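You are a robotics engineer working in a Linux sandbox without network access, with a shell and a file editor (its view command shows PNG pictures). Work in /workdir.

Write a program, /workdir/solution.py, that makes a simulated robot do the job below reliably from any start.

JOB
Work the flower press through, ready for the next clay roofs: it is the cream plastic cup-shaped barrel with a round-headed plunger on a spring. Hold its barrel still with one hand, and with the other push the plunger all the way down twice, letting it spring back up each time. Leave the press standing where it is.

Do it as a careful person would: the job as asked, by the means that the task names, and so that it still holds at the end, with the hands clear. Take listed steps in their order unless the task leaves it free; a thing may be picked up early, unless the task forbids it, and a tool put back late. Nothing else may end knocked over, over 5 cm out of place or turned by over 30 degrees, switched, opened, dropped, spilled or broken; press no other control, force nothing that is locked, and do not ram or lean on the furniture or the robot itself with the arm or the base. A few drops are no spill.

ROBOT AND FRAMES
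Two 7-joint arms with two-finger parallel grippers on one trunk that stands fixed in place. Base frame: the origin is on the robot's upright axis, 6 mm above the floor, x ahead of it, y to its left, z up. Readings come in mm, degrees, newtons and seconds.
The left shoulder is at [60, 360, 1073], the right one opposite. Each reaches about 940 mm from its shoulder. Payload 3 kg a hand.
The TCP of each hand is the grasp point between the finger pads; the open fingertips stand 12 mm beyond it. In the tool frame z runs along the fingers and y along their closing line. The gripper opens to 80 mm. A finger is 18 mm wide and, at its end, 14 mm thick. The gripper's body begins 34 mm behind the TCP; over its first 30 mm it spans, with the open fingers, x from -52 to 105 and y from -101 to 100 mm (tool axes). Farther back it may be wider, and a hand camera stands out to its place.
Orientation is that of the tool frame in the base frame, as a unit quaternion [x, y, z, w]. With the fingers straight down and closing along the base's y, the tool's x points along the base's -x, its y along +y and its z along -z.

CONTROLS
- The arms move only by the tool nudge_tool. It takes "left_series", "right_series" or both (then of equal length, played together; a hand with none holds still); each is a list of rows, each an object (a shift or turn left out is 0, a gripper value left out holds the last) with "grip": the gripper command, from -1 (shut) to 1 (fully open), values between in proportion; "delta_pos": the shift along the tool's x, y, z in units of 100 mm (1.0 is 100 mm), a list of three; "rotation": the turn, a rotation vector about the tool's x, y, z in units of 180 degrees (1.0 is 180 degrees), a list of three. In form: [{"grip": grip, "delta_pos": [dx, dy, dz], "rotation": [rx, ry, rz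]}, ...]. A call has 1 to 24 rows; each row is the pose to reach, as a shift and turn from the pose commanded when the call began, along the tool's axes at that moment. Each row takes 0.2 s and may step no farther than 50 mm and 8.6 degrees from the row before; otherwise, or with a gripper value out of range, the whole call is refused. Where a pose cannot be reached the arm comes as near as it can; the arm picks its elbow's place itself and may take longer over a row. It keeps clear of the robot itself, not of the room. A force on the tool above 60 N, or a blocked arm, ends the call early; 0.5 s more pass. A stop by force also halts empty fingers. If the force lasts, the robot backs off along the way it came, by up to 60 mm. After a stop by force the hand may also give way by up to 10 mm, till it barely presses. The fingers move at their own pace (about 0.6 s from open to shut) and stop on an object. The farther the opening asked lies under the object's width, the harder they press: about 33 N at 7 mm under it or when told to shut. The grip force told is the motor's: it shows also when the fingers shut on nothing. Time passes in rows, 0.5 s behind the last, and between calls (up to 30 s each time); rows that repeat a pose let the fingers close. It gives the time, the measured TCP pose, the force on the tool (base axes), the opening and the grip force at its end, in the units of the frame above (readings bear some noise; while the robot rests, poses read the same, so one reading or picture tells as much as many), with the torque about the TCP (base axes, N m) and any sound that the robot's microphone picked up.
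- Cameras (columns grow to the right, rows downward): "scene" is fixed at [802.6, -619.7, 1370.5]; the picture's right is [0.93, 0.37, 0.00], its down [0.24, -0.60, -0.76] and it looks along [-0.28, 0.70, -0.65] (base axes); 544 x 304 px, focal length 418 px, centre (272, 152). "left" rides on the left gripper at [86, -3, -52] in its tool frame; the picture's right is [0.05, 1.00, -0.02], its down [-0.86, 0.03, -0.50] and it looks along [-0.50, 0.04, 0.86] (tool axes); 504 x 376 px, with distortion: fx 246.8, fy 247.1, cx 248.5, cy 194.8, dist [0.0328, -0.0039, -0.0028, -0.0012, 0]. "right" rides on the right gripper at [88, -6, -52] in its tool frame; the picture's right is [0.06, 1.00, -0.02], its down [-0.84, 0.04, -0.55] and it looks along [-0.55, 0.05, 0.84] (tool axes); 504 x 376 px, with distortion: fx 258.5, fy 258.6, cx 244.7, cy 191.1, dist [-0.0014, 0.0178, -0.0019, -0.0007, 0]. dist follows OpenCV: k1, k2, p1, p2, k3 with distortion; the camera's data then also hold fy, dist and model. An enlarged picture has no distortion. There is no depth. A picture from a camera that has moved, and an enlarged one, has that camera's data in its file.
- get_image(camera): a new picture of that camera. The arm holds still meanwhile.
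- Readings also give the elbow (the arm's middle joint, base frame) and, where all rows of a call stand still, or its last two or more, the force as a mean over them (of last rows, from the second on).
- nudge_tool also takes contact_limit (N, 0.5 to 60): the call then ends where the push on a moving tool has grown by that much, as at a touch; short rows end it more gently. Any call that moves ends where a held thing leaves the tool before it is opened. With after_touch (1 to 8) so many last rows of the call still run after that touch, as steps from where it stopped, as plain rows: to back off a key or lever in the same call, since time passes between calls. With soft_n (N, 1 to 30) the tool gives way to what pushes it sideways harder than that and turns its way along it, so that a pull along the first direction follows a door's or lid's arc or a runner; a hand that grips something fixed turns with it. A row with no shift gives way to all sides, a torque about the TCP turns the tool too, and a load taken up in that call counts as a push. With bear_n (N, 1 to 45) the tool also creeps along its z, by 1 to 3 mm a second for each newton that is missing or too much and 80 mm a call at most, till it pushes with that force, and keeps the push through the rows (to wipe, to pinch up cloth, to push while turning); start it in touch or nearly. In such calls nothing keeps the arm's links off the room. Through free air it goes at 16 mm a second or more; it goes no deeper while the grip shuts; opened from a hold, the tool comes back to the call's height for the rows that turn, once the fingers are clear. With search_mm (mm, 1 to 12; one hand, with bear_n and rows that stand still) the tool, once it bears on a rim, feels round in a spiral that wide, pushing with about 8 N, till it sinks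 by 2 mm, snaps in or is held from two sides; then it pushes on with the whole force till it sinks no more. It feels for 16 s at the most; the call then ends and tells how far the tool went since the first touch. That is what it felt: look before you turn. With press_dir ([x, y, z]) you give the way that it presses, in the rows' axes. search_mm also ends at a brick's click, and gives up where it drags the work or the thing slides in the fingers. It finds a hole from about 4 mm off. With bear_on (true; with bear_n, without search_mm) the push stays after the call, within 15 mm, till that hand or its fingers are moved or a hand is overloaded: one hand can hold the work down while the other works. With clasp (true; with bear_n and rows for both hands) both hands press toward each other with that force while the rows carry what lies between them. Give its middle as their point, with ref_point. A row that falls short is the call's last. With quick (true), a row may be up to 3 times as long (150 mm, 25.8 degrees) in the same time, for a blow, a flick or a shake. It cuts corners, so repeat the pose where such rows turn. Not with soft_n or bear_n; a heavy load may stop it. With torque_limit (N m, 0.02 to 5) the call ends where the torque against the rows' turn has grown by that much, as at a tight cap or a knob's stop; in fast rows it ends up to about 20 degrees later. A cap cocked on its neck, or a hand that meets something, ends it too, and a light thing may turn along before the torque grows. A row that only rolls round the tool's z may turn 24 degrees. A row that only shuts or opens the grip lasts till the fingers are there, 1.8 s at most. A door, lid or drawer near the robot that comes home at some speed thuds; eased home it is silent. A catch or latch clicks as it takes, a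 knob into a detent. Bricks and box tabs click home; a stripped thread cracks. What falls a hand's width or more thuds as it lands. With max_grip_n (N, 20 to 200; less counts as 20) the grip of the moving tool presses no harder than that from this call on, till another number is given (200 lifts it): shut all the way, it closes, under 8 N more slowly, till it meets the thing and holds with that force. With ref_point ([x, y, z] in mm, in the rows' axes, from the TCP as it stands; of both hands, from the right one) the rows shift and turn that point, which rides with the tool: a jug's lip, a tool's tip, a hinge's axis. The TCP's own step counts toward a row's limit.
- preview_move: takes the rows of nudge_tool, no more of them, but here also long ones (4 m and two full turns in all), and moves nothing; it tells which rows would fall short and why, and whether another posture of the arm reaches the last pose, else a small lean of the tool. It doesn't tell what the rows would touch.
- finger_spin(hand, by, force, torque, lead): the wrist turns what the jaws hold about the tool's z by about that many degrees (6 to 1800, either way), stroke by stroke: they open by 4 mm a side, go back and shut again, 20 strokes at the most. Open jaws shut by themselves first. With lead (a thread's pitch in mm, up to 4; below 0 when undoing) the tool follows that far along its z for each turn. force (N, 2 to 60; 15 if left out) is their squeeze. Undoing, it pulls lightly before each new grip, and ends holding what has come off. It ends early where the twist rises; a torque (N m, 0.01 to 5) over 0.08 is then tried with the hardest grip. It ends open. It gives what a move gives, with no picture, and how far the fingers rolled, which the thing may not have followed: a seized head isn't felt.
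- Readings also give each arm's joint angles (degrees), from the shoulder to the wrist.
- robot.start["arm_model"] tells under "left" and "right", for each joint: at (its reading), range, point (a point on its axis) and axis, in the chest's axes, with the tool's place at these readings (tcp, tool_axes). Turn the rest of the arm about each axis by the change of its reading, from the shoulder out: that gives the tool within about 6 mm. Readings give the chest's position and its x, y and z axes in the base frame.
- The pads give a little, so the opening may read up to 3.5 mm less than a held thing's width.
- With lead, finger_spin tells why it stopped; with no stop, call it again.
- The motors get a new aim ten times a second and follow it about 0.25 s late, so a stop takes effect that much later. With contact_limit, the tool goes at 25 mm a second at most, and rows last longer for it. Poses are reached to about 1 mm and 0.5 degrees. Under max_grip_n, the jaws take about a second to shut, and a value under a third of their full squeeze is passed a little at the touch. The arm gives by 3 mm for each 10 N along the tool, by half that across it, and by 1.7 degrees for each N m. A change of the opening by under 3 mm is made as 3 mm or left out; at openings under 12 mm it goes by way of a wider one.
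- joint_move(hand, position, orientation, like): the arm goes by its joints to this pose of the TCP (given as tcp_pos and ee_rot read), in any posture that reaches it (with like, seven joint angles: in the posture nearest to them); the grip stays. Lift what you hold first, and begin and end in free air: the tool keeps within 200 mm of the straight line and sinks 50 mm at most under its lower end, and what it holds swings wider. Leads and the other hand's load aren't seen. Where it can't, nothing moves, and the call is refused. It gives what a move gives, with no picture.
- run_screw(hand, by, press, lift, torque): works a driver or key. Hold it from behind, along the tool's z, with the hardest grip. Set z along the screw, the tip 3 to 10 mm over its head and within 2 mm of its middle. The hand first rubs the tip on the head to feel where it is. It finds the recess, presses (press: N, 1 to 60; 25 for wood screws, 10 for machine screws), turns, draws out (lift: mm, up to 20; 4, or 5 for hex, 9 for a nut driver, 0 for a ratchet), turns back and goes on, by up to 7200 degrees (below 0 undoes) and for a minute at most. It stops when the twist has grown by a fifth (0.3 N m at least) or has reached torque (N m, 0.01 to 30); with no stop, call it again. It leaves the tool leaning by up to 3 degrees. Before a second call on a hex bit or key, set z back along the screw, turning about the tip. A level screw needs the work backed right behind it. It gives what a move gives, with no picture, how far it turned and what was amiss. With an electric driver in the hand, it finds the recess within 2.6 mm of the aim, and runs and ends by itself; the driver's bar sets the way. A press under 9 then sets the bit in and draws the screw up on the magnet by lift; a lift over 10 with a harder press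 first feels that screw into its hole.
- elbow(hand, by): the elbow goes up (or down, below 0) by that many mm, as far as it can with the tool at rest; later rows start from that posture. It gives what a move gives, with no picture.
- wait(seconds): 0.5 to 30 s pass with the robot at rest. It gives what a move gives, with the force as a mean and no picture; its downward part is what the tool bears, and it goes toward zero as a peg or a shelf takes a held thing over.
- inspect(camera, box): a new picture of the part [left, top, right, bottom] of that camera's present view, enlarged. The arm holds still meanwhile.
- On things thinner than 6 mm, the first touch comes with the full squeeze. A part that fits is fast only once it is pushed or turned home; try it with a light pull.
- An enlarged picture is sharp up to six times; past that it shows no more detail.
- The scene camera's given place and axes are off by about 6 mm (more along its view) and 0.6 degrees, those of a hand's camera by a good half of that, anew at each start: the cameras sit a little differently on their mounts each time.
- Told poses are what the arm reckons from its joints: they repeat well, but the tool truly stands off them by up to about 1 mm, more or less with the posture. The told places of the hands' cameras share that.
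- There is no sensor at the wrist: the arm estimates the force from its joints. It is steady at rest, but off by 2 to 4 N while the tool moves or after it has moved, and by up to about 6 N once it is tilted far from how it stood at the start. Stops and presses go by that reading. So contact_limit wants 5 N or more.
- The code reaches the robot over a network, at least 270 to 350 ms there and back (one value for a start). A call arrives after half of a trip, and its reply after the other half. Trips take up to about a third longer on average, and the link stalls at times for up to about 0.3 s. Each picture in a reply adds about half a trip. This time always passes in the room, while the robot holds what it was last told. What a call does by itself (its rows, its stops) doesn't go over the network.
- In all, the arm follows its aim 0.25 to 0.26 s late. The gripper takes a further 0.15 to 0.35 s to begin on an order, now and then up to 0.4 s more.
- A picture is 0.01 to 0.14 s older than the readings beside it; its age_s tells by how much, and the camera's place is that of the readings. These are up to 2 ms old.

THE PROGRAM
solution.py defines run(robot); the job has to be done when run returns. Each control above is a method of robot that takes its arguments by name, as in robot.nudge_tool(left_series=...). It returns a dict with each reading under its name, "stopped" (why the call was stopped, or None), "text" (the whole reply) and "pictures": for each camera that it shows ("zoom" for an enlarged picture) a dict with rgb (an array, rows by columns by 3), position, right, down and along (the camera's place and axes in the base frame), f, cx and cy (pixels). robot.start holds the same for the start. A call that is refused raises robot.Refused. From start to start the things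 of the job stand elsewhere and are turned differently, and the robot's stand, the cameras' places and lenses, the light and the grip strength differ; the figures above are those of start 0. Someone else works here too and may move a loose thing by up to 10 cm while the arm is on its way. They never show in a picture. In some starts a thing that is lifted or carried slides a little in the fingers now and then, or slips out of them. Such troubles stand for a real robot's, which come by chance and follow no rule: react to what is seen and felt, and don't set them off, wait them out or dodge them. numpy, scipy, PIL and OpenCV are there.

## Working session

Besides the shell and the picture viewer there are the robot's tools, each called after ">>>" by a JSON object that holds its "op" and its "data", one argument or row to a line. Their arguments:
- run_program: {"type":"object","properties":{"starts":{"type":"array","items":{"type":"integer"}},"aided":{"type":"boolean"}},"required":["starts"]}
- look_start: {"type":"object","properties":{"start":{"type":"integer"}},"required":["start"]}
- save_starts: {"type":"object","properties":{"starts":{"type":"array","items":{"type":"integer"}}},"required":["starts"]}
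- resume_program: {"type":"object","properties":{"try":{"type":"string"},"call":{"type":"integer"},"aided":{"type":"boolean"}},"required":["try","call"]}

Start 0 reads:
time: 0.0
left_tcp_pos: [481.7, 57.5, 991.7]
left_ee_rot: [0.0, 1.0, 0.0, 0.0]
left_force: [0.0, 0.0, 0.0]
left_wrist_torque: [0.0, 0.0, 0.0]
left_gripper_width: 80.0
left_finger_force: 0.0
left_joint angles: [29.0, 0.8, 6.7, 130.1, -0.1, 49.1, 35.8]
left_elbow: [131.0, 310.0, 1388.0]
right_tcp_pos: [530.2, -291.5, 1061.4]
right_ee_rot: [0.0, 1.0, 0.0, 0.0]
right_force: [0.0, 0.0, 0.0]
right_wrist_torque: [0.0, 0.0, 0.0]
right_gripper_width: 80.0
right_finger_force: 0.1
right_joint angles: [3.5, -11.7, 4.7, 133.3, 1.1, 58.4, 7.5]
right_elbow: [76.1, -352.0, 1399.0]
chest position: [0.1, -0.0, 1072.9]
chest axes: [[1.0, 0.0, 0.0], [0.0, 1.0, 0.0], [0.0, 0.0, 1.0]]
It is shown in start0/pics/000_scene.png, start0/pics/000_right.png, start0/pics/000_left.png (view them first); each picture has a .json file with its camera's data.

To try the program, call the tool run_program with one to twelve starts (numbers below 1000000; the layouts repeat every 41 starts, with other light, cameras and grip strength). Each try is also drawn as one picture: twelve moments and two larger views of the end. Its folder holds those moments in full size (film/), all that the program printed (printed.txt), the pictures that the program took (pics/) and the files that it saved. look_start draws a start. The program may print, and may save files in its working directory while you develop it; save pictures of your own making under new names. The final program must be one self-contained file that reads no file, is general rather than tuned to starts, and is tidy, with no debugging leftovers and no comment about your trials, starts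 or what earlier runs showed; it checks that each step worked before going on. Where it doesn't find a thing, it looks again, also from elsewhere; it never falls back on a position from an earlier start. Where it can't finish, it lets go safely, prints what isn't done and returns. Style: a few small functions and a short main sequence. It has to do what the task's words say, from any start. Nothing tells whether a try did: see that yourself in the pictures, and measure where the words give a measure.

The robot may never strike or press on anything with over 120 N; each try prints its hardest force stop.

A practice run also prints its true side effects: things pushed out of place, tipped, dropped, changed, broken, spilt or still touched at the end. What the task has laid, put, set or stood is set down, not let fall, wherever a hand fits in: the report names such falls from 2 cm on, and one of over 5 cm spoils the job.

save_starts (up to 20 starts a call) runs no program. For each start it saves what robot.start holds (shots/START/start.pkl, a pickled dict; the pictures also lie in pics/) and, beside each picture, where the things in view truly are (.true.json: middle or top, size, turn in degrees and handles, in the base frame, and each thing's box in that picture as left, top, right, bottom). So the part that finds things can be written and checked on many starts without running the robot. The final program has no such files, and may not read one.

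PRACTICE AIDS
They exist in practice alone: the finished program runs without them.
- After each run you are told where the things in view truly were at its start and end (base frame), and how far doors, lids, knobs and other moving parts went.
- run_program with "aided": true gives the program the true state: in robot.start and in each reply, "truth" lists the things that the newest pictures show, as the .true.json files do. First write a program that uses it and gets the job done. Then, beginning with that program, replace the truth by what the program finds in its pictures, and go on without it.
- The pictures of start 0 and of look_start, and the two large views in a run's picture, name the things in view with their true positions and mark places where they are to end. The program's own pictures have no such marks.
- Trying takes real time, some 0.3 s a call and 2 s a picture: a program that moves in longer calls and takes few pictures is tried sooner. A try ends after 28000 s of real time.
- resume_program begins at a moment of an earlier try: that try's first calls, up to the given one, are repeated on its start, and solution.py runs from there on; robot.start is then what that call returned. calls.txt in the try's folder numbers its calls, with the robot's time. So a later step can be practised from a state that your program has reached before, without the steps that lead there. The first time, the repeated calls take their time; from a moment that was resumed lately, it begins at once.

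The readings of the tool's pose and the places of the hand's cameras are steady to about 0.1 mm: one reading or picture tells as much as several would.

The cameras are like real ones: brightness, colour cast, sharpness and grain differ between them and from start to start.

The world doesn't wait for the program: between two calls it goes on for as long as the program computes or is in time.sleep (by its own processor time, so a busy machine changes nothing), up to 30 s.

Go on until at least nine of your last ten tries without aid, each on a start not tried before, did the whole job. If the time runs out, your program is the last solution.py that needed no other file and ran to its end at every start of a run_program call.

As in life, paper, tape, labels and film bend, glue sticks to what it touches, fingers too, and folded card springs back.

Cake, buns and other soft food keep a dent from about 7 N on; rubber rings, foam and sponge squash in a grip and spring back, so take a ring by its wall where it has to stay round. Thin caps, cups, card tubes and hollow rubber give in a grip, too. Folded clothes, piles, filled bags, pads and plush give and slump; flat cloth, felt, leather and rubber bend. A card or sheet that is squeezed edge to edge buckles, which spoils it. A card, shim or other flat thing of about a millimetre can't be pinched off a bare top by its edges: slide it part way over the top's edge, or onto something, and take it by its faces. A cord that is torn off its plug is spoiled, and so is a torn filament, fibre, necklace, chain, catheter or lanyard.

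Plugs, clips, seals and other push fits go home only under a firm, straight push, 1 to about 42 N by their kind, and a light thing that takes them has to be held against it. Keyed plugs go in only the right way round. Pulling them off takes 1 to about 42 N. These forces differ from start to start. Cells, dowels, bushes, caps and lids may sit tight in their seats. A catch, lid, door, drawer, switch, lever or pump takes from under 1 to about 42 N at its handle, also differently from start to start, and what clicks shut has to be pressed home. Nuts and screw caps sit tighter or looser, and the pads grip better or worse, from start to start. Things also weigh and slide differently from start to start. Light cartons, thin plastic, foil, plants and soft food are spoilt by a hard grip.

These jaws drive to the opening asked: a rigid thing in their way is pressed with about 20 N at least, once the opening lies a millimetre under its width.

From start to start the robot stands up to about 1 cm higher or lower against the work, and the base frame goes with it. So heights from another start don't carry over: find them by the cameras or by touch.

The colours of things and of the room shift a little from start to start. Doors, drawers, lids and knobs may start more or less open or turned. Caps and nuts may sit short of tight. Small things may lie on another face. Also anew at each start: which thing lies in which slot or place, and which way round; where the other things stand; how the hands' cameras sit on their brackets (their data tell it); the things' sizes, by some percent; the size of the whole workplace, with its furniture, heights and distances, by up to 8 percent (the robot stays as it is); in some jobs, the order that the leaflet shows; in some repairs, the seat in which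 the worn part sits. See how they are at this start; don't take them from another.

```bash
cd /workdir; ls -laR . | head -50; cat start0/pics/*.json
```

```text
.:
total 16
drwxr-xr-x  4 agent agent 4096 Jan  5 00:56 .
drwxr-xr-x 22 root  root  4096 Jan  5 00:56 ..
drwxr-xr-x  2 agent agent 4096 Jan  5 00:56 pics
drwxr-xr-x  3 agent agent 4096 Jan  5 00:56 start0

./pics:
total 8
drwxr-xr-x 2 agent agent 4096 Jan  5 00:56 .
drwxr-xr-x 4 agent agent 4096 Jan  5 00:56 ..

./start0:
total 12
drwxr-xr-x 3 agent agent 4096 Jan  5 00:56 .
drwxr-xr-x 4 agent agent 4096 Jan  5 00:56 ..
drwxr-xr-x 2 agent agent 4096 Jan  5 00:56 pics

./start0/pics:
total 752
drwxr-xr-x 2 agent agent   4096 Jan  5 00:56 .
drwxr-xr-x 3 agent agent   4096 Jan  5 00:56 ..
-rw-r--r-- 1 agent agent    272 Jan  1  1970 000_left.json
-rw-r--r-- 1 agent agent 218272 Jan  1  1970 000_left.png
-rw-r--r-- 1 agent agent    274 Jan  1  1970 000_right.json
-rw-r--r-- 1 agent agent 274049 Jan  1  1970 000_right.png
-rw-r--r-- 1 agent agent    195 Jan  1  1970 000_scene.json
-rw-r--r-- 1 agent agent 253457 Jan  1  1970 000_scene.png
{"position": [396.3, 54.7, 1042.7], "right": [-0.051, 0.9986, 0.0189], "down": [0.8625, 0.0346, 0.5048], "along": [0.5034, 0.042, -0.863], "f": 246.8, "cx": 248.5, "cy": 194.8, "fy": 247.1, "dist": [0.0328, -0.0039, -0.0028, -0.0012, 0], "model": "radial", "age_s": 0.048}{"position": [443.3, -297.0, 1113.6], "right": [-0.0601, 0.9981, 0.0163], "down": [0.835, 0.0414, 0.5488], "along": [0.547, 0.0465, -0.8358], "f": 258.5, "cx": 244.7, "cy": 191.1, "fy": 258.6, "dist": [-0.0014, 0.0178, -0.0019, -0.0007, 0], "model": "radial", "age_s": 0.04}{"position": [802.6, -619.7, 1370.5], "right": [0.9277, 0.3733, 0.0], "down": [0.243, -0.6038, -0.7592], "along": [-0.2834, 0.7043, -0.6509], "f":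 417.6, "cx": 272.0, "cy": 152.0, "age_s": 0.093}
```

View /workdir/start0/pics/000_scene.png

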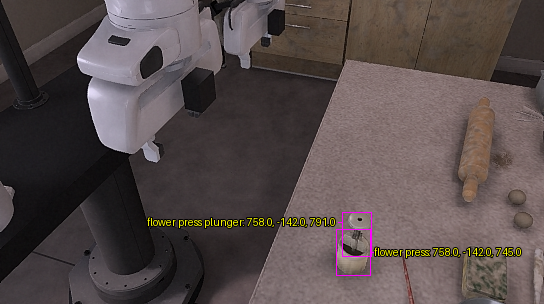

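View /workdir/start0/pics/000_right.png

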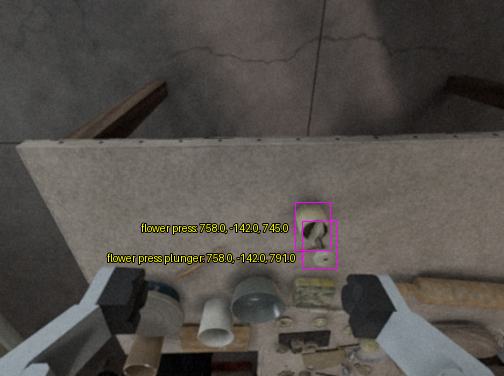

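View /workdir/start0/pics/000_left.png

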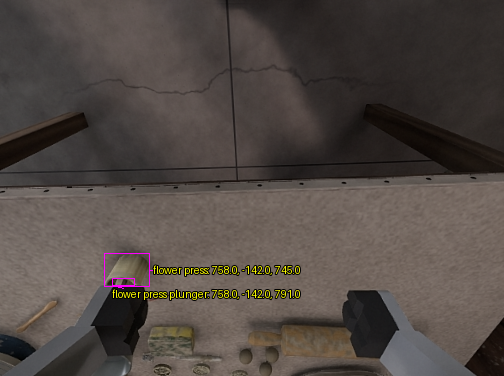

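>>> {"op": "save_starts", "data": {
  "starts": [0,1,2,3,4,5,6,7,8,9,10,11,12,13,14,15,16,17,18,19]
}}

```text
shots/0: start.pkl, pics/000_scene.true.json, pics/000_right.true.json, pics/000_left.true.json
shots/1: start.pkl, pics/000_scene.true.json, pics/000_right.true.json, pics/000_left.true.json
shots/2: start.pkl, pics/000_scene.true.json, pics/000_right.true.json, pics/000_left.true.json
shots/3: start.pkl, pics/000_scene.true.json, pics/000_right.true.json, pics/000_left.true.json
shots/4: start.pkl, pics/000_scene.true.json, pics/000_right.true.json, pics/000_left.true.json
shots/5: start.pkl, pics/000_scene.true.json, pics/000_right.true.json, pics/000_left.true.json
shots/6: start.pkl, pics/000_scene.true.json, pics/000_right.true.json, pics/000_left.true.json
shots/7: start.pkl, pics/000_scene.true.json, pics/000_right.true.json, pics/000_left.true.json
shots/8: start.pkl, pics/000_scene.true.json, pics/000_right.true.json, pics/000_left.true.json
shots/9: start.pkl, pics/000_scene.true.json, pics/000_right.true.json, pics/000_left.true.json
shots/10: start.pkl, pics/000_scene.true.json, pics/000_right.true.json, pics/000_left.true.json
shots/11: start.pkl, pics/000_scene.true.json, pics/000_right.true.json, pics/000_left.true.json
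shots/12: start.pkl, pics/000_scene.true.json, pics/000_right.true.json, pics/000_left.true.json
shots/13: start.pkl, pics/000_scene.true.json, pics/000_right.true.json, pics/000_left.true.json
shots/14: start.pkl, pics/000_scene.true.json, pics/000_right.true.json, pics/000_left.true.json
shots/15: start.pkl, pics/000_scene.true.json, pics/000_right.true.json, pics/000_left.true.json
shots/16: start.pkl, pics/000_scene.true.json, pics/000_right.true.json, pics/000_left.true.json
shots/17: start.pkl, pics/000_scene.true.json, pics/000_right.true.json, pics/000_left.true.json
shots/18: start.pkl, pics/000_scene.true.json, pics/000_right.true.json, pics/000_left.true.json
shots/19: start.pkl, pics/000_scene.true.json, pics/000_right.true.json, pics/000_left.true.json
```

>>> {"op": "look_start", "data": {
  "start": 1
}}

```text
time: 0.0
left_tcp_pos: [390.3, 423.1, 1018.4]
left_ee_rot: [0.0, 1.0, 0.0, 0.0]
left_force: [0.0, 0.0, 0.0]
left_wrist_torque: [0.0, 0.0, 0.0]
left_gripper_width: 80.2
left_finger_force: 0.2
left_joint angles: [-12.3, -34.8, 1.6, 160.0, 1.1, 54.9, -11.6]
left_elbow: [-49.9, 334.0, 1379.0]
right_tcp_pos: [599.8, 18.5, 1068.1]
right_ee_rot: [0.0, 1.0, 0.0, 0.0]
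right_force: [0.0, 0.0, 0.0]
right_wrist_torque: [0.0, 0.0, 0.0]
right_gripper_width: 80.2
right_finger_force: 0.1
right_joint angles: [30.9, 19.8, 4.8, 92.3, -1.8, 68.0, 36.1]
right_elbow: [214.9, -258.9, 1343.1]
chest position: [0.0, -0.0, 1072.9]
chest axes: [[1.0, 0.0004, 0.0], [-0.0004, 1.0, 0.0], [0.0, 0.0, 1.0]]
pictures: runs/002_start1/pics/000_scene.png, runs/002_start1/pics/000_right.png, runs/002_start1/pics/000_left.png
```

```bash
cd /workdir; for c in scene right left; do cat shots/0/pics/000_$c.true.json; echo; done; python3 -c "
import pickle
d=pickle.load(open('shots/0/start.pkl','rb'))
for k,v in d.items():
    if k!='pictures': print(k,repr(v))
for k,v in d['pictures'].items(): print(k,{a:(b if a!='rgb' else b.shape) for a,b in v.items()})
"; nproc; python3 -V; pip list 2>/dev/null
```

```text
{"time_s": 0.0, "things": [{"name": "flower press", "centre": [758.0, -142.0, 745.0], "size": [56.0, 56.0, 83.0], "yaw": -99.0, "tilt": 0, "foot_top_z": [704.0, 787.0], "box": [336, 229, 370, 275]}, {"name": "flower press plunger", "centre": [758.0, -142.0, 791.0], "moves": "slides", "axis": [0.0, 0.0, -1.0], "now": -0.0, "shut_open": [0.0, 33.0], "box": [342, 212, 371, 256]}]}
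{"time_s": 0.0, "things": [{"name": "flower press", "centre": [758.0, -142.0, 745.0], "size": [56.0, 56.0, 83.0], "yaw": -99.0, "tilt": 0, "foot_top_z": [704.0, 787.0], "box": [295, 202, 330, 250]}, {"name": "flower press plunger", "centre": [758.0, -142.0, 791.0], "moves": "slides", "axis": [0.0, 0.0, -1.0], "now": -0.0, "shut_open": [0.0, 33.0], "box": [302, 221, 337, 268]}]}
{"time_s": 0.0, "things": [{"name": "flower press", "centre": [758.0, -142.0, 745.0], "size": [56.0, 56.0, 83.0], "yaw": -99.0, "tilt": 0, "foot_top_z": [704.0, 787.0], "box": [104, 253, 149, 286]}, {"name": "flower press plunger", "centre": [758.0, -142.0, 791.0], "moves": "slides", "axis": [0.0, 0.0, -1.0], "now": -0.0, "shut_open": [0.0, 33.0], "box": [112, 278, 134, 285]}]}
stopped None
text 'time: 0.0\nleft_tcp_pos: [481.7, 57.5, 991.7]\nleft_ee_rot: [0.0, 1.0, 0.0, 0.0]\nleft_force: [0.0, 0.0, 0.0]\nleft_wrist_torque: [0.0, 0.0, 0.0]\nleft_gripper_width: 80.0\nleft_finger_force: 0.0\nleft_joint angles: [29.0, 0.8, 6.7, 130.1, -0.1, 49.1, 35.8]\nleft_elbow: [131.0, 310.0, 1388.0]\nright_tcp_pos: [530.2, -291.5, 1061.4]\nright_ee_rot: [0.0, 1.0, 0.0, 0.0]\nright_force: [0.0, 0.0, 0.0]\nright_wrist_torque: [0.0, 0.0, 0.0]\nright_gripper_width: 80.0\nright_finger_force: 0.1\nright_joint angles: [3.5, -11.7, 4.7, 133.3, 1.1, 58.4, 7.5]\nright_elbow: [76.1, -352.0, 1399.0]\nchest position: [0.1, -0.0, 1072.9]\nchest axes: [[1.0, 0.0, 0.0], [0.0, 1.0, 0.0], [0.0, 0.0, 1.0]]'
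time 0.0
left_tcp_pos [481.7, 57.5, 991.7]
left_ee_rot [0.0, 1.0, 0.0, 0.0]
left_force [0.0, 0.0, 0.0]
left_wrist_torque [0.0, 0.0, 0.0]
left_gripper_width 80.0
left_finger_force 0.0
left_joint angles [29.0, 0.8, 6.7, 130.1, -0.1, 49.1, 35.8]
left_elbow [131.0, 310.0, 1388.0]
right_tcp_pos [530.2, -291.5, 1061.4]
right_ee_rot [0.0, 1.0, 0.0, 0.0]
right_force [0.0, 0.0, 0.0]
right_wrist_torque [0.0, 0.0, 0.0]
right_gripper_width 80.0
right_finger_force 0.1
right_joint angles [3.5, -11.7, 4.7, 133.3, 1.1, 58.4, 7.5]
right_elbow [76.1, -352.0, 1399.0]
chest position [0.1, -0.0, 1072.9]
chest axes [[1.0, 0.0, 0.0], [0.0, 1.0, 0.0], [0.0, 0.0, 1.0]]
arm_model {'left': {'at': [29.01, 0.79, 6.66, 130.1, -0.1, 49.12, 35.78], 'range': [[-164.0, 164.0], [-99.0, 99.0], [-164.0, 164.0], [6.0, 174.0], [-164.0, 164.0], [-33.0, 179.0], [-209.0, 119.0]], 'point': [[60.0, 360.0, 0.0], [60.0, 360.0, 0.0], [63.8, 357.9, 316.0], [130.8, 309.8, 314.8], [410.4, 108.8, 125.8], [410.4, 108.8, 125.8], [481.8, 57.4, 18.8]], 'axis': [[0.0, 0.0, -1.0], [0.485, 0.8745, 0.0], [-0.0121, 0.0067, -0.9999], [0.5831, 0.8124, -0.0016], [-0.6135, 0.4416, 0.6546], [0.584, 0.8117, -0.0003], [0.0003, 0.0001, 1.0]], 'slides': [False, False, False, False, False, False, False], 'tcp': [481.7, 57.4, -81.2], 'tool_axes': [[-1.0, -0.0007, 0.0003], [-0.0007, 1.0, -0.0001], [-0.0003, -0.0001, -1.0]]}, 'right': {'at': [3.46, -11.71, 4.66, 133.26, 1.09, 58.38, 7.46], 'range': [[-164.0, 164.0], [-99.0, 99.0], [-164.0, 164.0], [6.0, 174.0], [-164.0, 164.0], [-33.0, 179.0], [-209.0, 119.0]], 'point': [[60.0, -360.0, 0.0], [60.0, -360.0, 0.0], [-4.0, -363.9, 309.4], [76.0, -352.3, 326.1], [443.0, -302.7, 195.3], [443.0, -302.7, 195.3], [530.3, -291.3, 88.3]], 'axis': [[0.0, 0.0, 1.0], [-0.0604, 0.9982, 0.0], [-0.2025, -0.0123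, 0.9792], [-0.1396, 0.9901, -0.0165], [0.8447, 0.1104, -0.5237], [-0.1297, 0.9915, -0.0002], [0.0006, -0.0002, -1.0]], 'slides': [False, False, False, False, False, False, False], 'tcp': [530.3, -291.4, -11.7], 'tool_axes': [[-1.0, 0.0001, -0.0006], [0.0001, 1.0, -0.0002], [0.0006, -0.0002, -1.0]]}}
scene {'position': array([ 802.6, -619.7, 1370.5]), 'right': array([0.9277, 0.3733, 0.    ]), 'down': array([ 0.243 , -0.6038, -0.7592]), 'along': array([-0.2834,  0.7043, -0.6509]), 'f': 417.6, 'cx': 272.0, 'cy': 152.0, 'age_s': 0.093, 'rgb': (304, 544, 3)}
right {'position': array([ 443.3, -297. , 1113.6]), 'right': array([-0.0601,  0.9981,  0.0163]), 'down': array([0.835 , 0.0414, 0.5488]), 'along': array([ 0.547 ,  0.0465, -0.8358]), 'f': 258.5, 'cx': 244.7, 'cy': 191.1, 'fy': 258.6, 'dist': array([-0.0014,  0.0178, -0.0019, -0.0007,  0.    ]), 'model': 'radial', 'age_s': 0.04, 'rgb': (376, 504, 3)}
left {'position': array([ 396.3,   54.7, 1042.7]), 'right': array([-0.051 ,  0.9986,  0.0189]), 'down': array([0.8625, 0.0346, 0.5048]), 'along': array([ 0.5034,  0.042 , -0.863 ]), 'f': 246.8, 'cx': 248.5, 'cy': 194.8, 'fy': 247.1, 'dist': array([ 0.0328, -0.0039, -0.0028, -0.0012,  0.    ]), 'model': 'radial', 'age_s': 0.048, 'rgb': (376, 504, 3)}
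2
Python 3.13.15
```

```bash
cd /workdir; python3 -c "
from PIL import Image
for k in range(2):
    W=Image.new('RGB',(544*3,304*4))
    for i in range(10):
        W.paste(Image.open(f'shots/{i+10*k}/pics/000_scene.png'),(544*(i%3),304*(i//3)))
    W.save(f'pics/m{k}.png')
"
```

```text
(no output)
```

View /workdir/pics/m0.png

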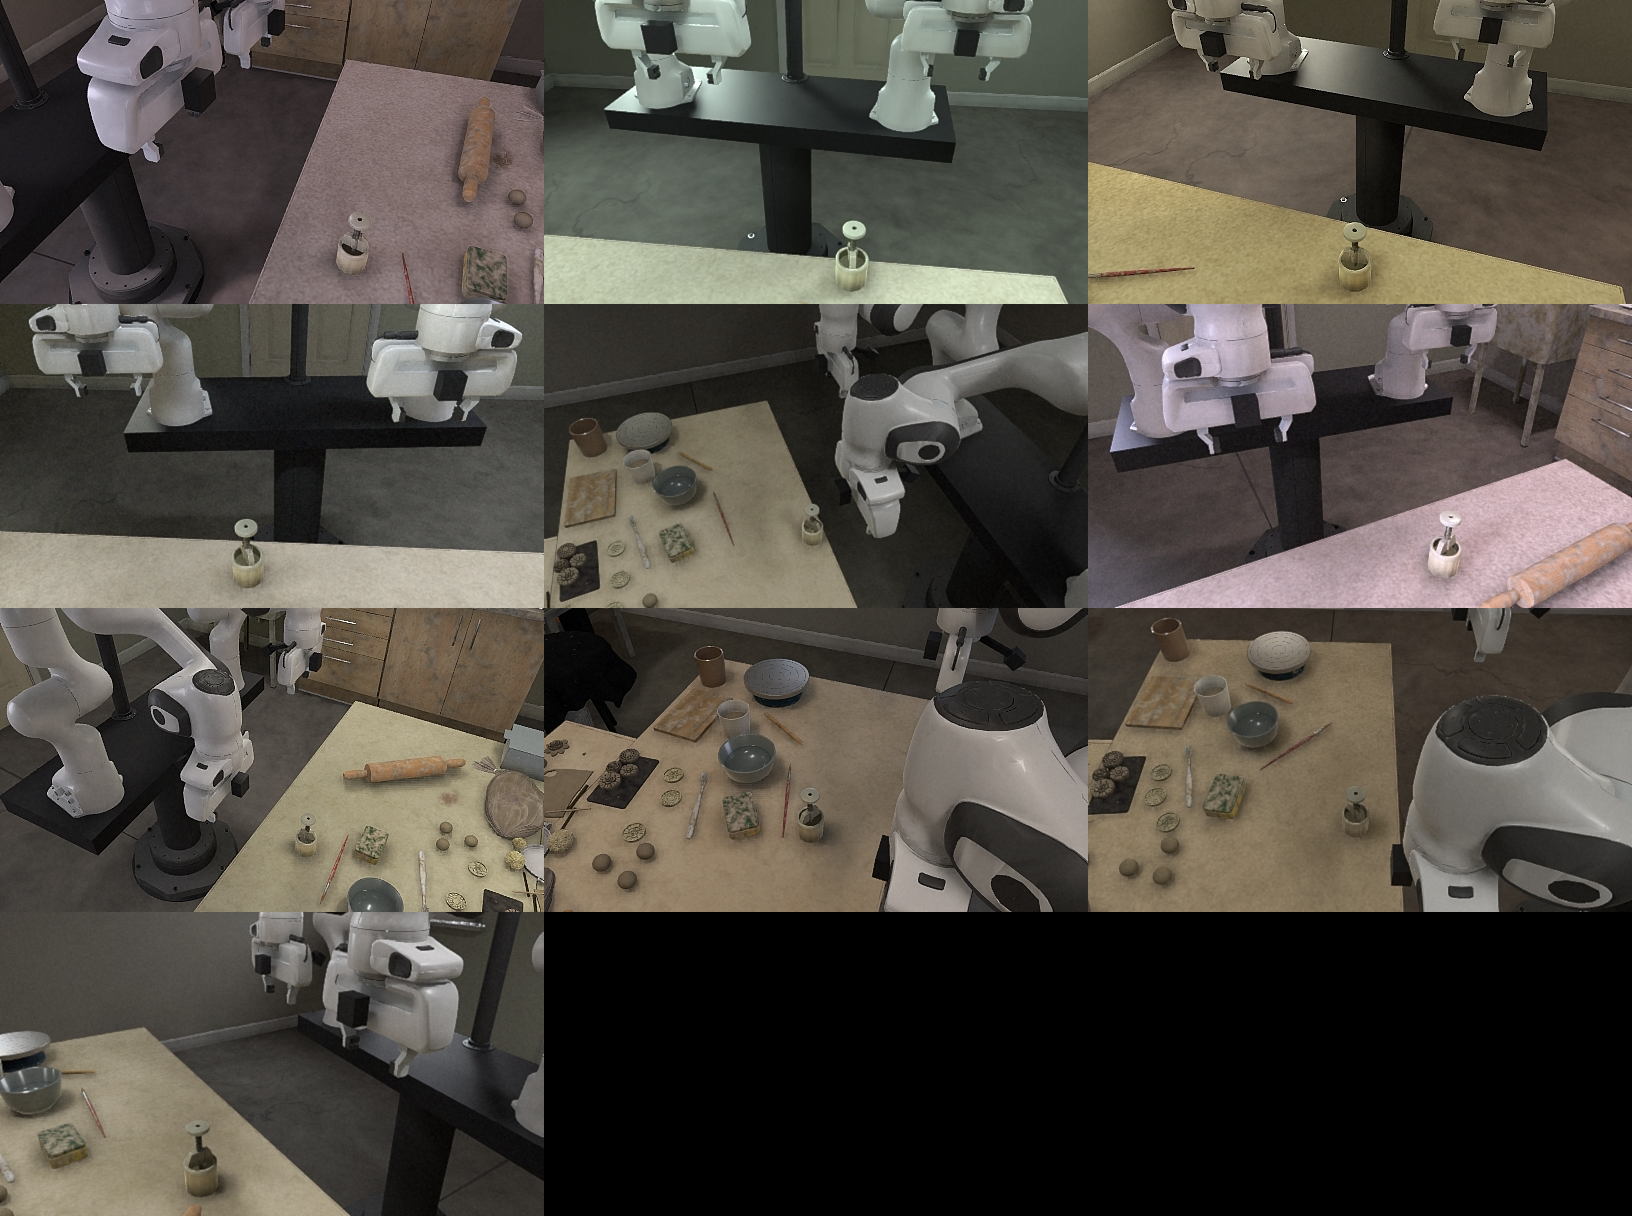

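View /workdir/pics/m1.png

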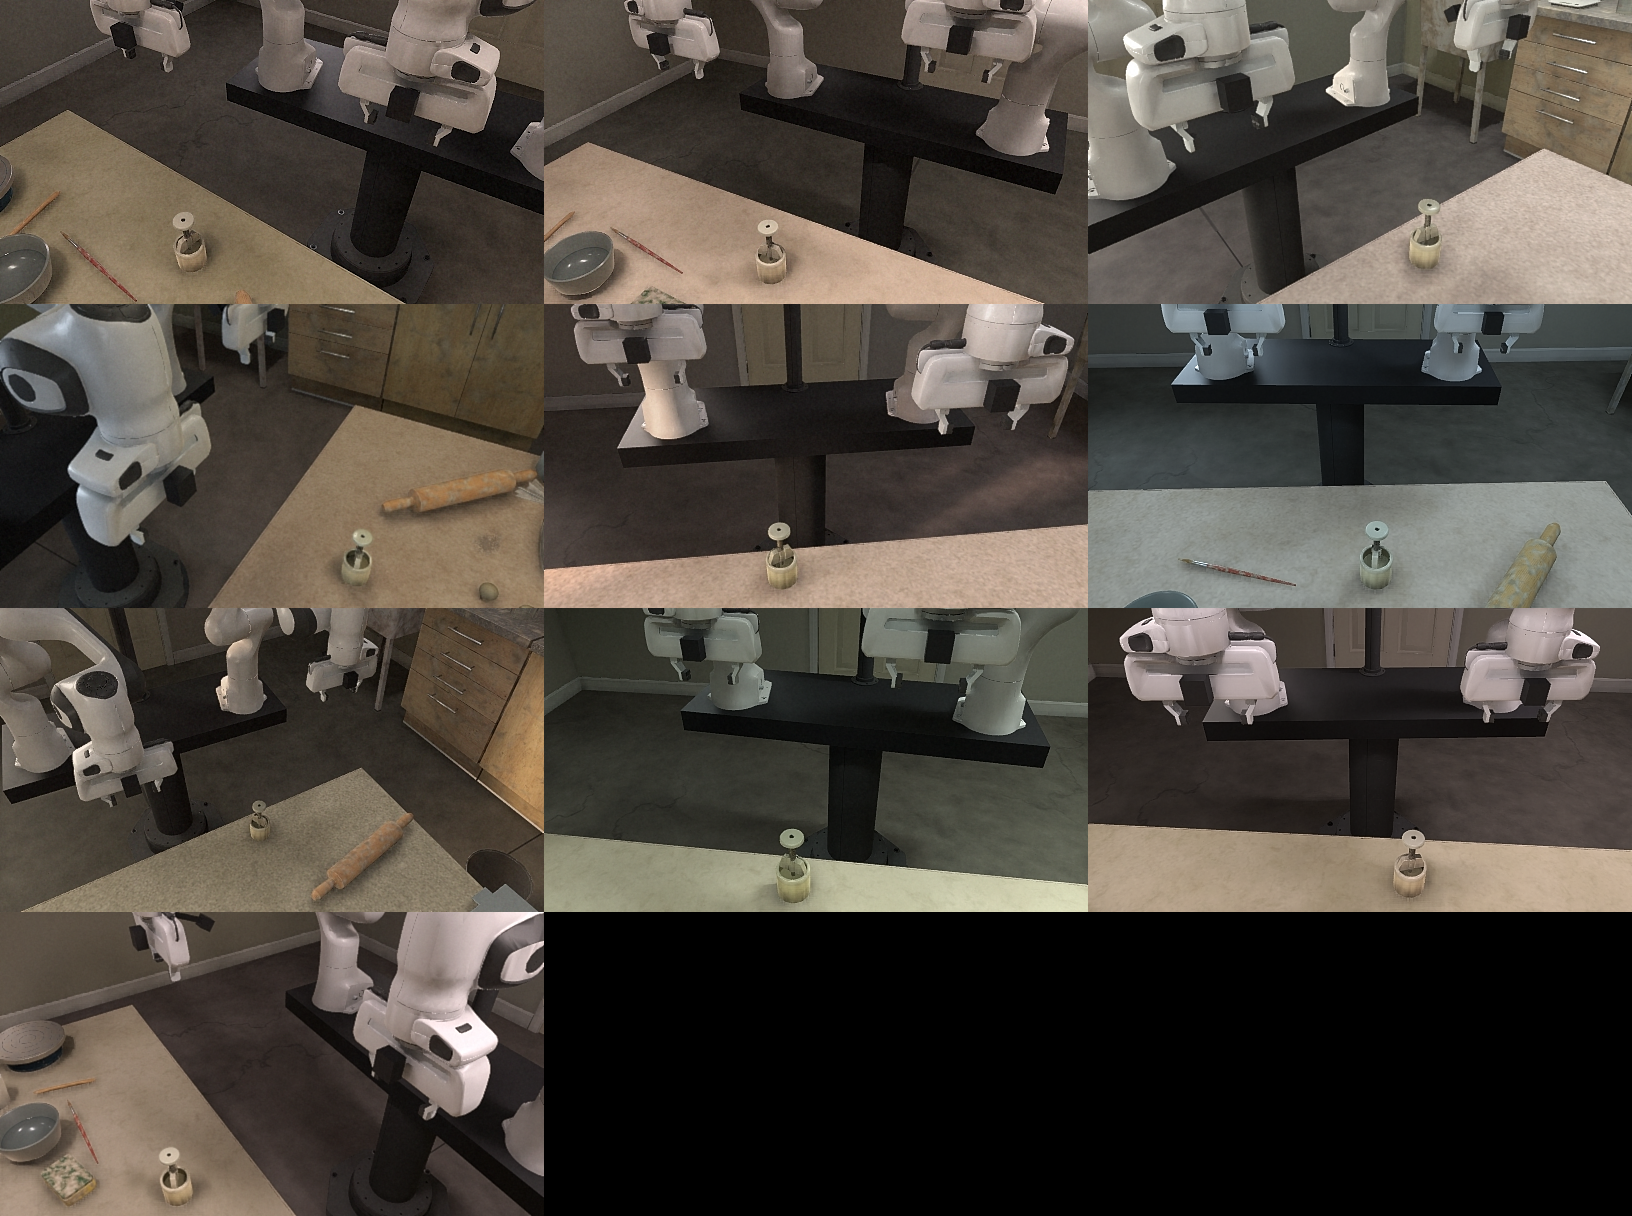

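```bash
cd /workdir; python3 -c "
import pickle,json
for s in range(20):
    d=pickle.load(open(f'shots/{s}/start.pkl','rb'))
    t=json.load(open(f'shots/{s}/pics/000_scene.true.json'))['things']
    a,b=t[0],t[1]
    print(s,len(t),a['centre'],a['size'],a['yaw'],a['foot_top_z'],b['centre'][2],b['shut_open'],b['now'],d['left_tcp_pos'],d['right_tcp_pos'],d['pictures']['scene']['position'],d['pictures']['scene']['f'], d['chest position'])
from PIL import Image
for k in range(2):
    W=Image.new('RGB',(504*4,376*3))
    for i in range(6):
        for j,c in enumerate(['left','right']):
            n=2*i+j
            W.paste(Image.open(f'shots/{i+6*k}/pics/000_{c}.png').rotate(180),(504*(n%4),376*(n//4)))
    W.save(f'pics/h{k}.png')
"
```

```text
0 2 [758.0, -142.0, 745.0] [56.0, 56.0, 83.0] -99.0 [704.0, 787.0] 791.0 [0.0, 33.0] -0.0 [481.7, 57.5, 991.7] [530.2, -291.5, 1061.4] [ 802.6 -619.7 1370.5] 417.6 [0.1, -0.0, 1072.9]
1 2 [609.0, 277.0, 742.0] [56.0, 56.0, 83.0] 99.0 [701.0, 784.0] 788.0 [0.0, 33.0] -0.0 [390.3, 423.1, 1018.4] [599.8, 18.5, 1068.1] [1110.4  313.1 1291.3] 417.6 [0.0, -0.0, 1072.9]
2 3 [736.0, 179.0, 760.0] [56.0, 56.0, 83.0] -172.0 [719.0, 802.0] 806.0 [0.0, 33.0] -0.0 [405.9, 314.8, 1019.4] [559.4, -130.7, 991.0] [1164.5  336.7 1340.9] 417.6 [0.0, -0.0, 1073.0]
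3 4 [627.0, -154.0, 751.0] [56.0, 56.0, 83.0] 111.0 [710.0, 793.0] 797.0 [0.0, 33.0] -0.0 [575.1, 132.5, 1011.3] [447.0, -395.0, 1000.0] [1138.  -129.5 1313.1] 417.6 [-0.1, -0.0, 1072.9]
4 3 [620.0, -69.0, 761.0] [56.0, 56.0, 83.0] 38.0 [720.0, 803.0] 807.0 [0.0, 33.0] -0.0 [581.2, 118.8, 1050.9] [484.5, -275.0, 1068.2] [ 821.7  575.5 1674.3] 417.6 [-0.1, 0.1, 1073.0]
5 5 [752.0, 113.0, 742.0] [56.0, 56.0, 83.0] 23.0 [701.0, 784.0] 788.0 [0.0, 33.0] -0.0 [468.1, 249.9, 991.9] [659.0, -194.7, 989.6] [1204.5 -229.1 1297.7] 417.6 [-0.1, -0.0, 1073.0]
6 5 [664.0, -235.0, 746.0] [56.0, 56.0, 83.0] 101.0 [705.0, 788.0] 792.0 [0.0, 33.0] -0.0 [524.2, -4.7, 1066.2] [534.5, -405.9, 988.8] [ 890.6 -913.  1619.3] 417.6 [-0.1, 0.2, 1073.1]
7 3 [773.0, -192.0, 749.0] [56.0, 56.0, 83.0] 150.0 [708.0, 791.0] 795.0 [0.0, 33.0] -0.0 [555.5, 40.9, 989.5] [576.3, -386.1, 1010.8] [ 590.   283.6 1440.1] 417.6 [-0.1, 0.2, 1073.0]
8 3 [685.0, -114.0, 761.0] [56.0, 56.0, 83.0] -136.0 [720.0, 803.0] 807.0 [0.0, 33.0] -0.0 [587.1, 142.0, 1019.5] [471.9, -325.0, 1050.4] [ 668.   341.1 1510.6] 417.6 [-0.1, 0.1, 1073.0]
9 2 [748.0, 175.0, 745.0] [56.0, 56.0, 83.0] 97.0 [703.0, 786.0] 791.0 [0.0, 33.0] -0.0 [558.0, 351.7, 988.9] [483.0, -43.9, 963.2] [ 905.1  734.  1197.4] 417.6 [-0.0, -0.1, 1073.1]
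10 5 [672.0, -209.0, 758.0] [56.0, 56.0, 83.0] 79.0 [716.0, 799.0] 803.0 [0.0, 33.0] -0.0 [478.9, 76.1, 1031.7] [497.1, -411.3, 1009.8] [ 990.3  164.7 1415.9] 417.6 [0.1, 0.0, 1073.0]
11 4 [736.0, 19.0, 756.0] [56.0, 56.0, 83.0] -173.0 [715.0, 798.0] 802.0 [0.0, 33.0] -0.0 [478.5, 250.9, 1082.6] [588.5, -284.8, 1025.1] [1169.7  362.5 1349.3] 417.6 [-0.1, -0.0, 1072.9]
12 3 [635.0, -35.0, 751.0] [56.0, 56.0, 83.0] 164.0 [709.0, 792.0] 797.0 [0.0, 33.0] -0.0 [586.5, 175.8, 1033.5] [502.2, -307.3, 1020.4] [ 976.  -499.  1266.9] 417.6 [-0.1, 0.0, 1073.0]
13 3 [839.0, 5.0, 742.0] [56.0, 56.0, 83.0] 12.0 [700.0, 783.0] 787.0 [0.0, 33.0] -0.0 [525.4, 177.0, 1059.0] [611.7, -240.4, 1017.1] [ 931.5 -515.5 1441.2] 417.6 [0.1, -0.1, 1072.9]
14 3 [616.0, -76.0, 752.0] [56.0, 56.0, 83.0] 26.0 [711.0, 794.0] 798.0 [0.0, 33.0] -0.0 [640.2, 222.9, 1036.0] [429.7, -281.6, 1044.2] [1137.2  -65.2 1331.6] 417.6 [0.0, -0.1, 1073.2]
15 3 [814.0, 117.0, 748.0] [56.0, 56.0, 83.0] -99.0 [706.0, 789.0] 794.0 [0.0, 33.0] -0.0 [463.5, 329.6, 990.6] [562.2, -147.9, 1026.3] [1289.5  100.2 1339.4] 417.6 [0.2, -0.1, 1073.1]
16 5 [637.0, 166.0, 758.0] [56.0, 56.0, 83.0] 118.0 [717.0, 800.0] 804.0 [0.0, 33.0] -0.0 [510.6, 471.5, 1036.2] [626.3, -125.7, 1018.0] [1300.4 -115.1 1681.7] 417.6 [0.0, 0.0, 1072.9]
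17 2 [684.0, -29.0, 745.0] [56.0, 56.0, 83.0] 163.0 [703.0, 786.0] 791.0 [0.0, 33.0] -0.0 [558.6, 149.8, 1044.8] [471.7, -235.4, 988.3] [1139.6  103.1 1273.2] 417.6 [0.2, -0.0, 1072.9]
18 5 [706.0, 23.0, 759.0] [56.0, 56.0, 83.0] 12.0 [717.0, 800.0] 804.0 [0.0, 33.0] -0.0 [569.2, 204.9, 991.0] [634.5, -280.5, 1032.3] [1174.9  -74.3 1337.6] 417.6 [0.1, 0.0, 1073.0]
19 3 [754.0, 46.0, 756.0] [56.0, 56.0, 83.0] -22.0 [714.0, 797.0] 802.0 [0.0, 33.0] -0.0 [452.8, 272.8, 1035.7] [627.0, -213.7, 1071.0] [ 835.3  552.1 1441.5] 417.6 [0.2, 0.2, 1073.0]
```

View /workdir/pics/h0.png

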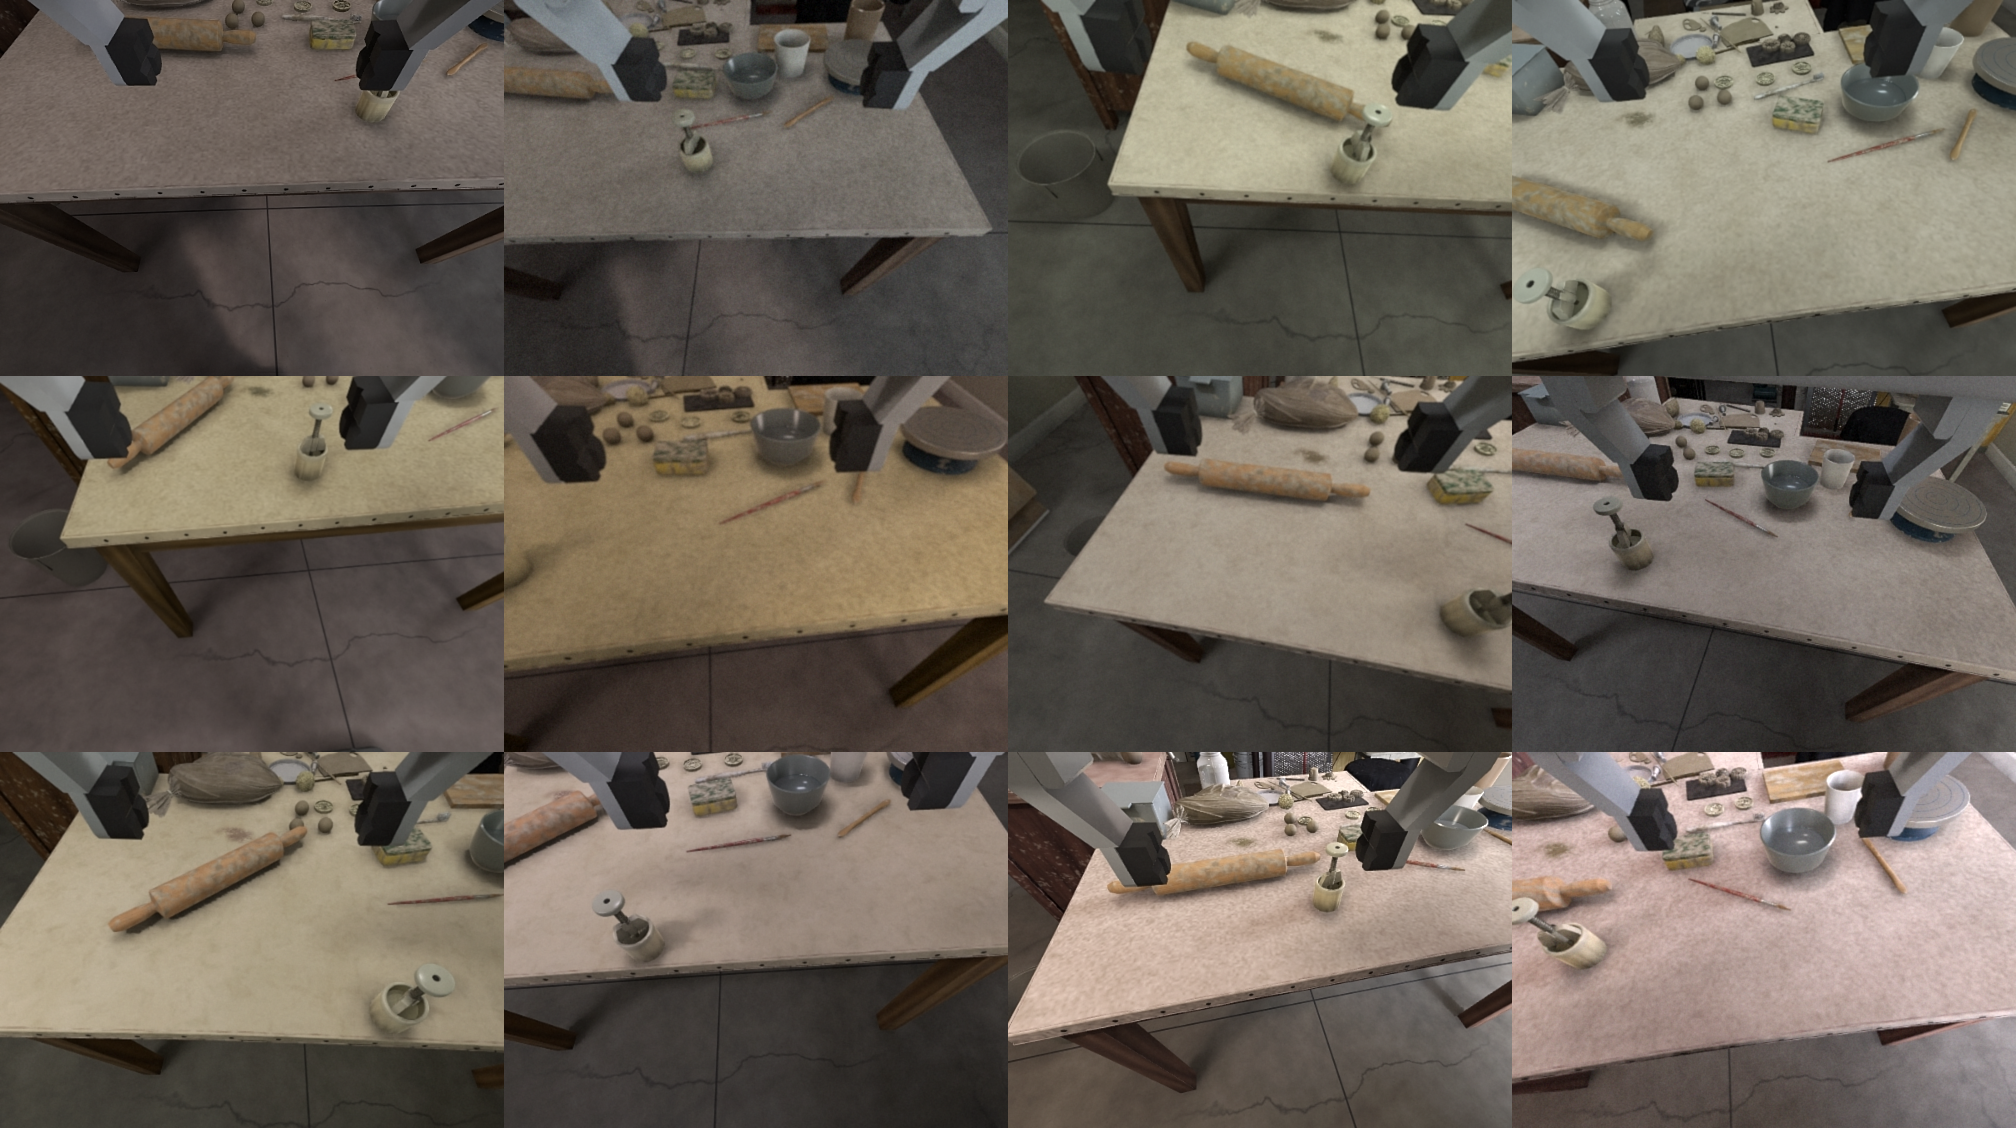

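```bash
cd /workdir; python3 -c "
import pickle,json,numpy as np
from scipy.spatial.transform import Rotation as R
np.set_printoptions(precision=2,suppress=True)
for s in range(20):
    d=pickle.load(open(f'shots/{s}/start.pkl','rb'))
    o=[]
    for h in ['left','right']:
        r=R.from_quat(d[h+'_ee_rot']).as_matrix(); p=d['pictures'][h]
        o+= [r.T@(p['position']-d[h+'_tcp_pos']), r.T@p['along'],p['f']]
    print(s,*o)
for s in [5,6,10]:
    print(json.load(open(f'shots/{s}/pics/000_scene.true.json'))['things'][2:])
"
cat > solution.py <<'E'
import numpy as np, pickle
from scipy.spatial.transform import Rotation as R
def proj(p,X):
    d=np.asarray(X,float)-p['position']
    return np.array([p['cx']+p['f']*(d@p['right'])/(d@p['along']),p['cy']+p['f']*(d@p['down'])/(d@p['along'])]), p['f']/(d@p['along'])
def run(robot):
    s=robot.start
    print(s['truth'])
    t=[x for x in s['truth'] if x['name']=='flower press'][0]
    c=np.array(t['centre'],float); c[2]=t['foot_top_z'][0]+60
    out=[]
    def zoom(cam,p):
        uv,k=proj(p,c); r=85*k
        box=[int(uv[0]-r),int(uv[1]-r),int(uv[0]+r),int(uv[1]+r)]
        try:
            z=robot.inspect(camera=cam,box=box)
            print(box,z['text'],{k:{a:(b if a!='rgb' else b.shape) for a,b in v.items()} for k,v in z['pictures'].items()})
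            out.append(z['pictures']['zoom'])
        except robot.Refused as e: print('ref',e)
    zoom('scene',s['pictures']['scene'])
    r=robot.joint_move(hand='right',position=list(c+[-40,0,150]),orientation=[0,1,0,0])
    print(r['text'])
    r=robot.get_image(camera='right'); zoom('right',r['pictures']['right'])
    q=(R.from_euler('y',-50,degrees=True)*R.from_quat([0,1,0,0])).as_quat()
    r=robot.joint_move(hand='right',position=list(c+[-150,0,90]),orientation=list(q))
    print(r['text'])
    r=robot.get_image(camera='right'); zoom('right',r['pictures']['right'])
    r=robot.nudge_tool(right_series=[{'grip':-1}])
    print(r['text'],list(r['pictures']),list(r))
    pickle.dump(out,open('z.pkl','wb'))
E
```

```text
0 [ 85.4  -2.8 -51. ] [-0.5   0.04  0.86] 246.8 [ 86.9  -5.5 -52.2] [-0.55  0.05  0.84] 258.5
1 [ 83.9   0.2 -47.4] [-0.54 -0.02  0.84] 285.4 [ 91.8   3.4 -52.8] [-0.57  0.04  0.82] 279.7
2 [ 84.9   0.5 -46. ] [-0.52 -0.03  0.85] 255.2 [ 93.7  -2.9 -50.7] [-0.61 -0.06  0.79] 288.1
3 [ 87.9   5.9 -51.9] [-0.52  0.02  0.85] 230.2 [ 89.2  -5.3 -52.4] [-0.62  0.04  0.78] 237.5
4 [ 88.1  -5.2 -51. ] [-0.53  0.02  0.85] 263.3 [ 85.79   5.67 -50.81] [-0.5   0.01  0.87] 281.6
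5 [ 90.29   3.29 -47.21] [-0.62 -0.06  0.79] 242.4 [ 89.9  -1.8 -50.5] [-0.51  0.05  0.86] 235.7
6 [ 95.4   1.3 -51.7] [-0.5  -0.04  0.87] 251.3 [ 88.3    3.48 -51.42] [-0.59 -0.02  0.81] 279.1
7 [ 94.9   5.6 -51.5] [-0.51  0.02  0.86] 240.3 [ 90.6   5.1 -53.8] [-0.5   0.05  0.86] 278.1
8 [ 89.2   3.6 -46.6] [-0.62  0.03  0.78] 253.4 [ 84.01   6.63 -49.77] [-0.54 -0.02  0.84] 283.8
9 [ 82.6   3.2 -46.6] [-0.52  0.06  0.85] 279.8 [ 86.    3.1 -49. ] [-0.55  0.05  0.84] 252.9
10 [ 88.   -0.8 -48.1] [-0.58 -0.05  0.81] 282.5 [ 85.7  -5.8 -48. ] [-0.6   0.02  0.8 ] 281.2
11 [ 91.9   -0.22 -49.72] [-0.54  0.03  0.84] 269.1 [ 94.6   0.4 -51.5] [-0.54 -0.    0.84] 276.5
12 [ 85.6    0.17 -49.9 ] [-0.58 -0.06  0.81] 243.5 [ 85.41  -3.93 -48.3 ] [-0.58  0.02  0.81] 291.6
13 [ 88.6   -0.02 -50.3 ] [-0.54 -0.01  0.84] 284.5 [ 87.9  -0.5 -51.2] [-0.5   0.02  0.86] 287.1
14 [ 92.2   5.4 -47.3] [-0.55  0.06  0.83] 260.8 [ 82.69  -5.47 -48.2 ] [-0.6   0.05  0.8 ] 246.4
15 [ 90.81   0.3  -46.38] [-0.55 -0.03  0.84] 235.2 [ 90.4   2.7 -52.6] [-0.53 -0.02  0.85] 254.7
16 [ 85.2  -4.8 -46.5] [-0.6   0.03  0.8 ] 276.6 [ 90.5    1.2  -48.64] [-0.5  -0.02  0.87] 244.5
17 [ 92.2   5.  -47.4] [-0.58 -0.06  0.81] 226.7 [ 91.3  -0.6 -49.2] [-0.6  -0.04  0.8 ] 268.1
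18 [ 90.61   5.52 -49.5 ] [-0.54 -0.02  0.84] 285.9 [ 85.5   4.5 -51.2] [-0.55 -0.06  0.83] 300.4
19 [ 88.2   -0.18 -49.7 ] [-0.56  0.06  0.82] 228.8 [ 85.9   2.3 -50.3] [-0.6  0.   0.8] 271.0
[{'name': 'slip brush', 'centre': [866.0, -129.0, 706.0], 'size': [220.0, 9.0, 9.0], 'yaw': -115.0, 'tilt': 0, 'foot_top_z': [701.0, 710.0]}, {'name': 'water bowl', 'centre': [953.0, -246.0, 734.0], 'size': [137.0, 133.0, 67.0], 'yaw': -83.0, 'tilt': 0, 'foot_top_z': [701.0, 768.0]}, {'name': 'wooden modelling tool', 'centre': [923.0, -410.0, 706.0], 'size': [166.0, 12.0, 10.0], 'yaw': 14.0, 'tilt': 0, 'foot_top_z': [701.0, 711.0]}]
[{'name': 'slip brush', 'centre': [757.0, -257.0, 710.0], 'size': [235.0, 10.0, 10.0], 'yaw': -88.0, 'tilt': 0, 'foot_top_z': [705.0, 715.0], 'box': [320, 227, 348, 297]}, {'name': 'wooden modelling tool', 'centre': [805.0, -486.0, 710.0], 'size': [150.0, 11.0, 10.0], 'yaw': -67.0, 'tilt': 0, 'foot_top_z': [705.0, 715.0]}, {'name': 'water bowl', 'centre': [878.0, -349.0, 740.0], 'size': [124.0, 121.0, 71.0], 'yaw': -120.0, 'tilt': 0, 'foot_top_z': [705.0, 776.0], 'box': [347, 269, 404, 304]}]
[{'name': 'slip brush', 'centre': [775.0, -360.0, 721.0], 'size': [240.0, 10.0, 10.0], 'yaw': -97.0, 'tilt': 0, 'foot_top_z': [716.0, 726.0], 'box': [60, 231, 137, 302]}, {'name': 'wooden modelling tool', 'centre': [770.0, -564.0, 721.0], 'size': [169.0, 13.0, 10.0], 'yaw': 8.0, 'tilt': 0, 'foot_top_z': [716.0, 726.0], 'box': [7, 191, 60, 236]}, {'name': 'rolling pin', 'centre': [822.0, 87.0, 745.0], 'size': [421.0, 58.0, 58.0], 'yaw': -127.0, 'tilt': 0, 'foot_top_z': [716.0, 774.0], 'handles': [[925.0, 222.0, 745.0], [719.0, -49.0, 745.0]], 'box': [235, 290, 253, 304]}]
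```

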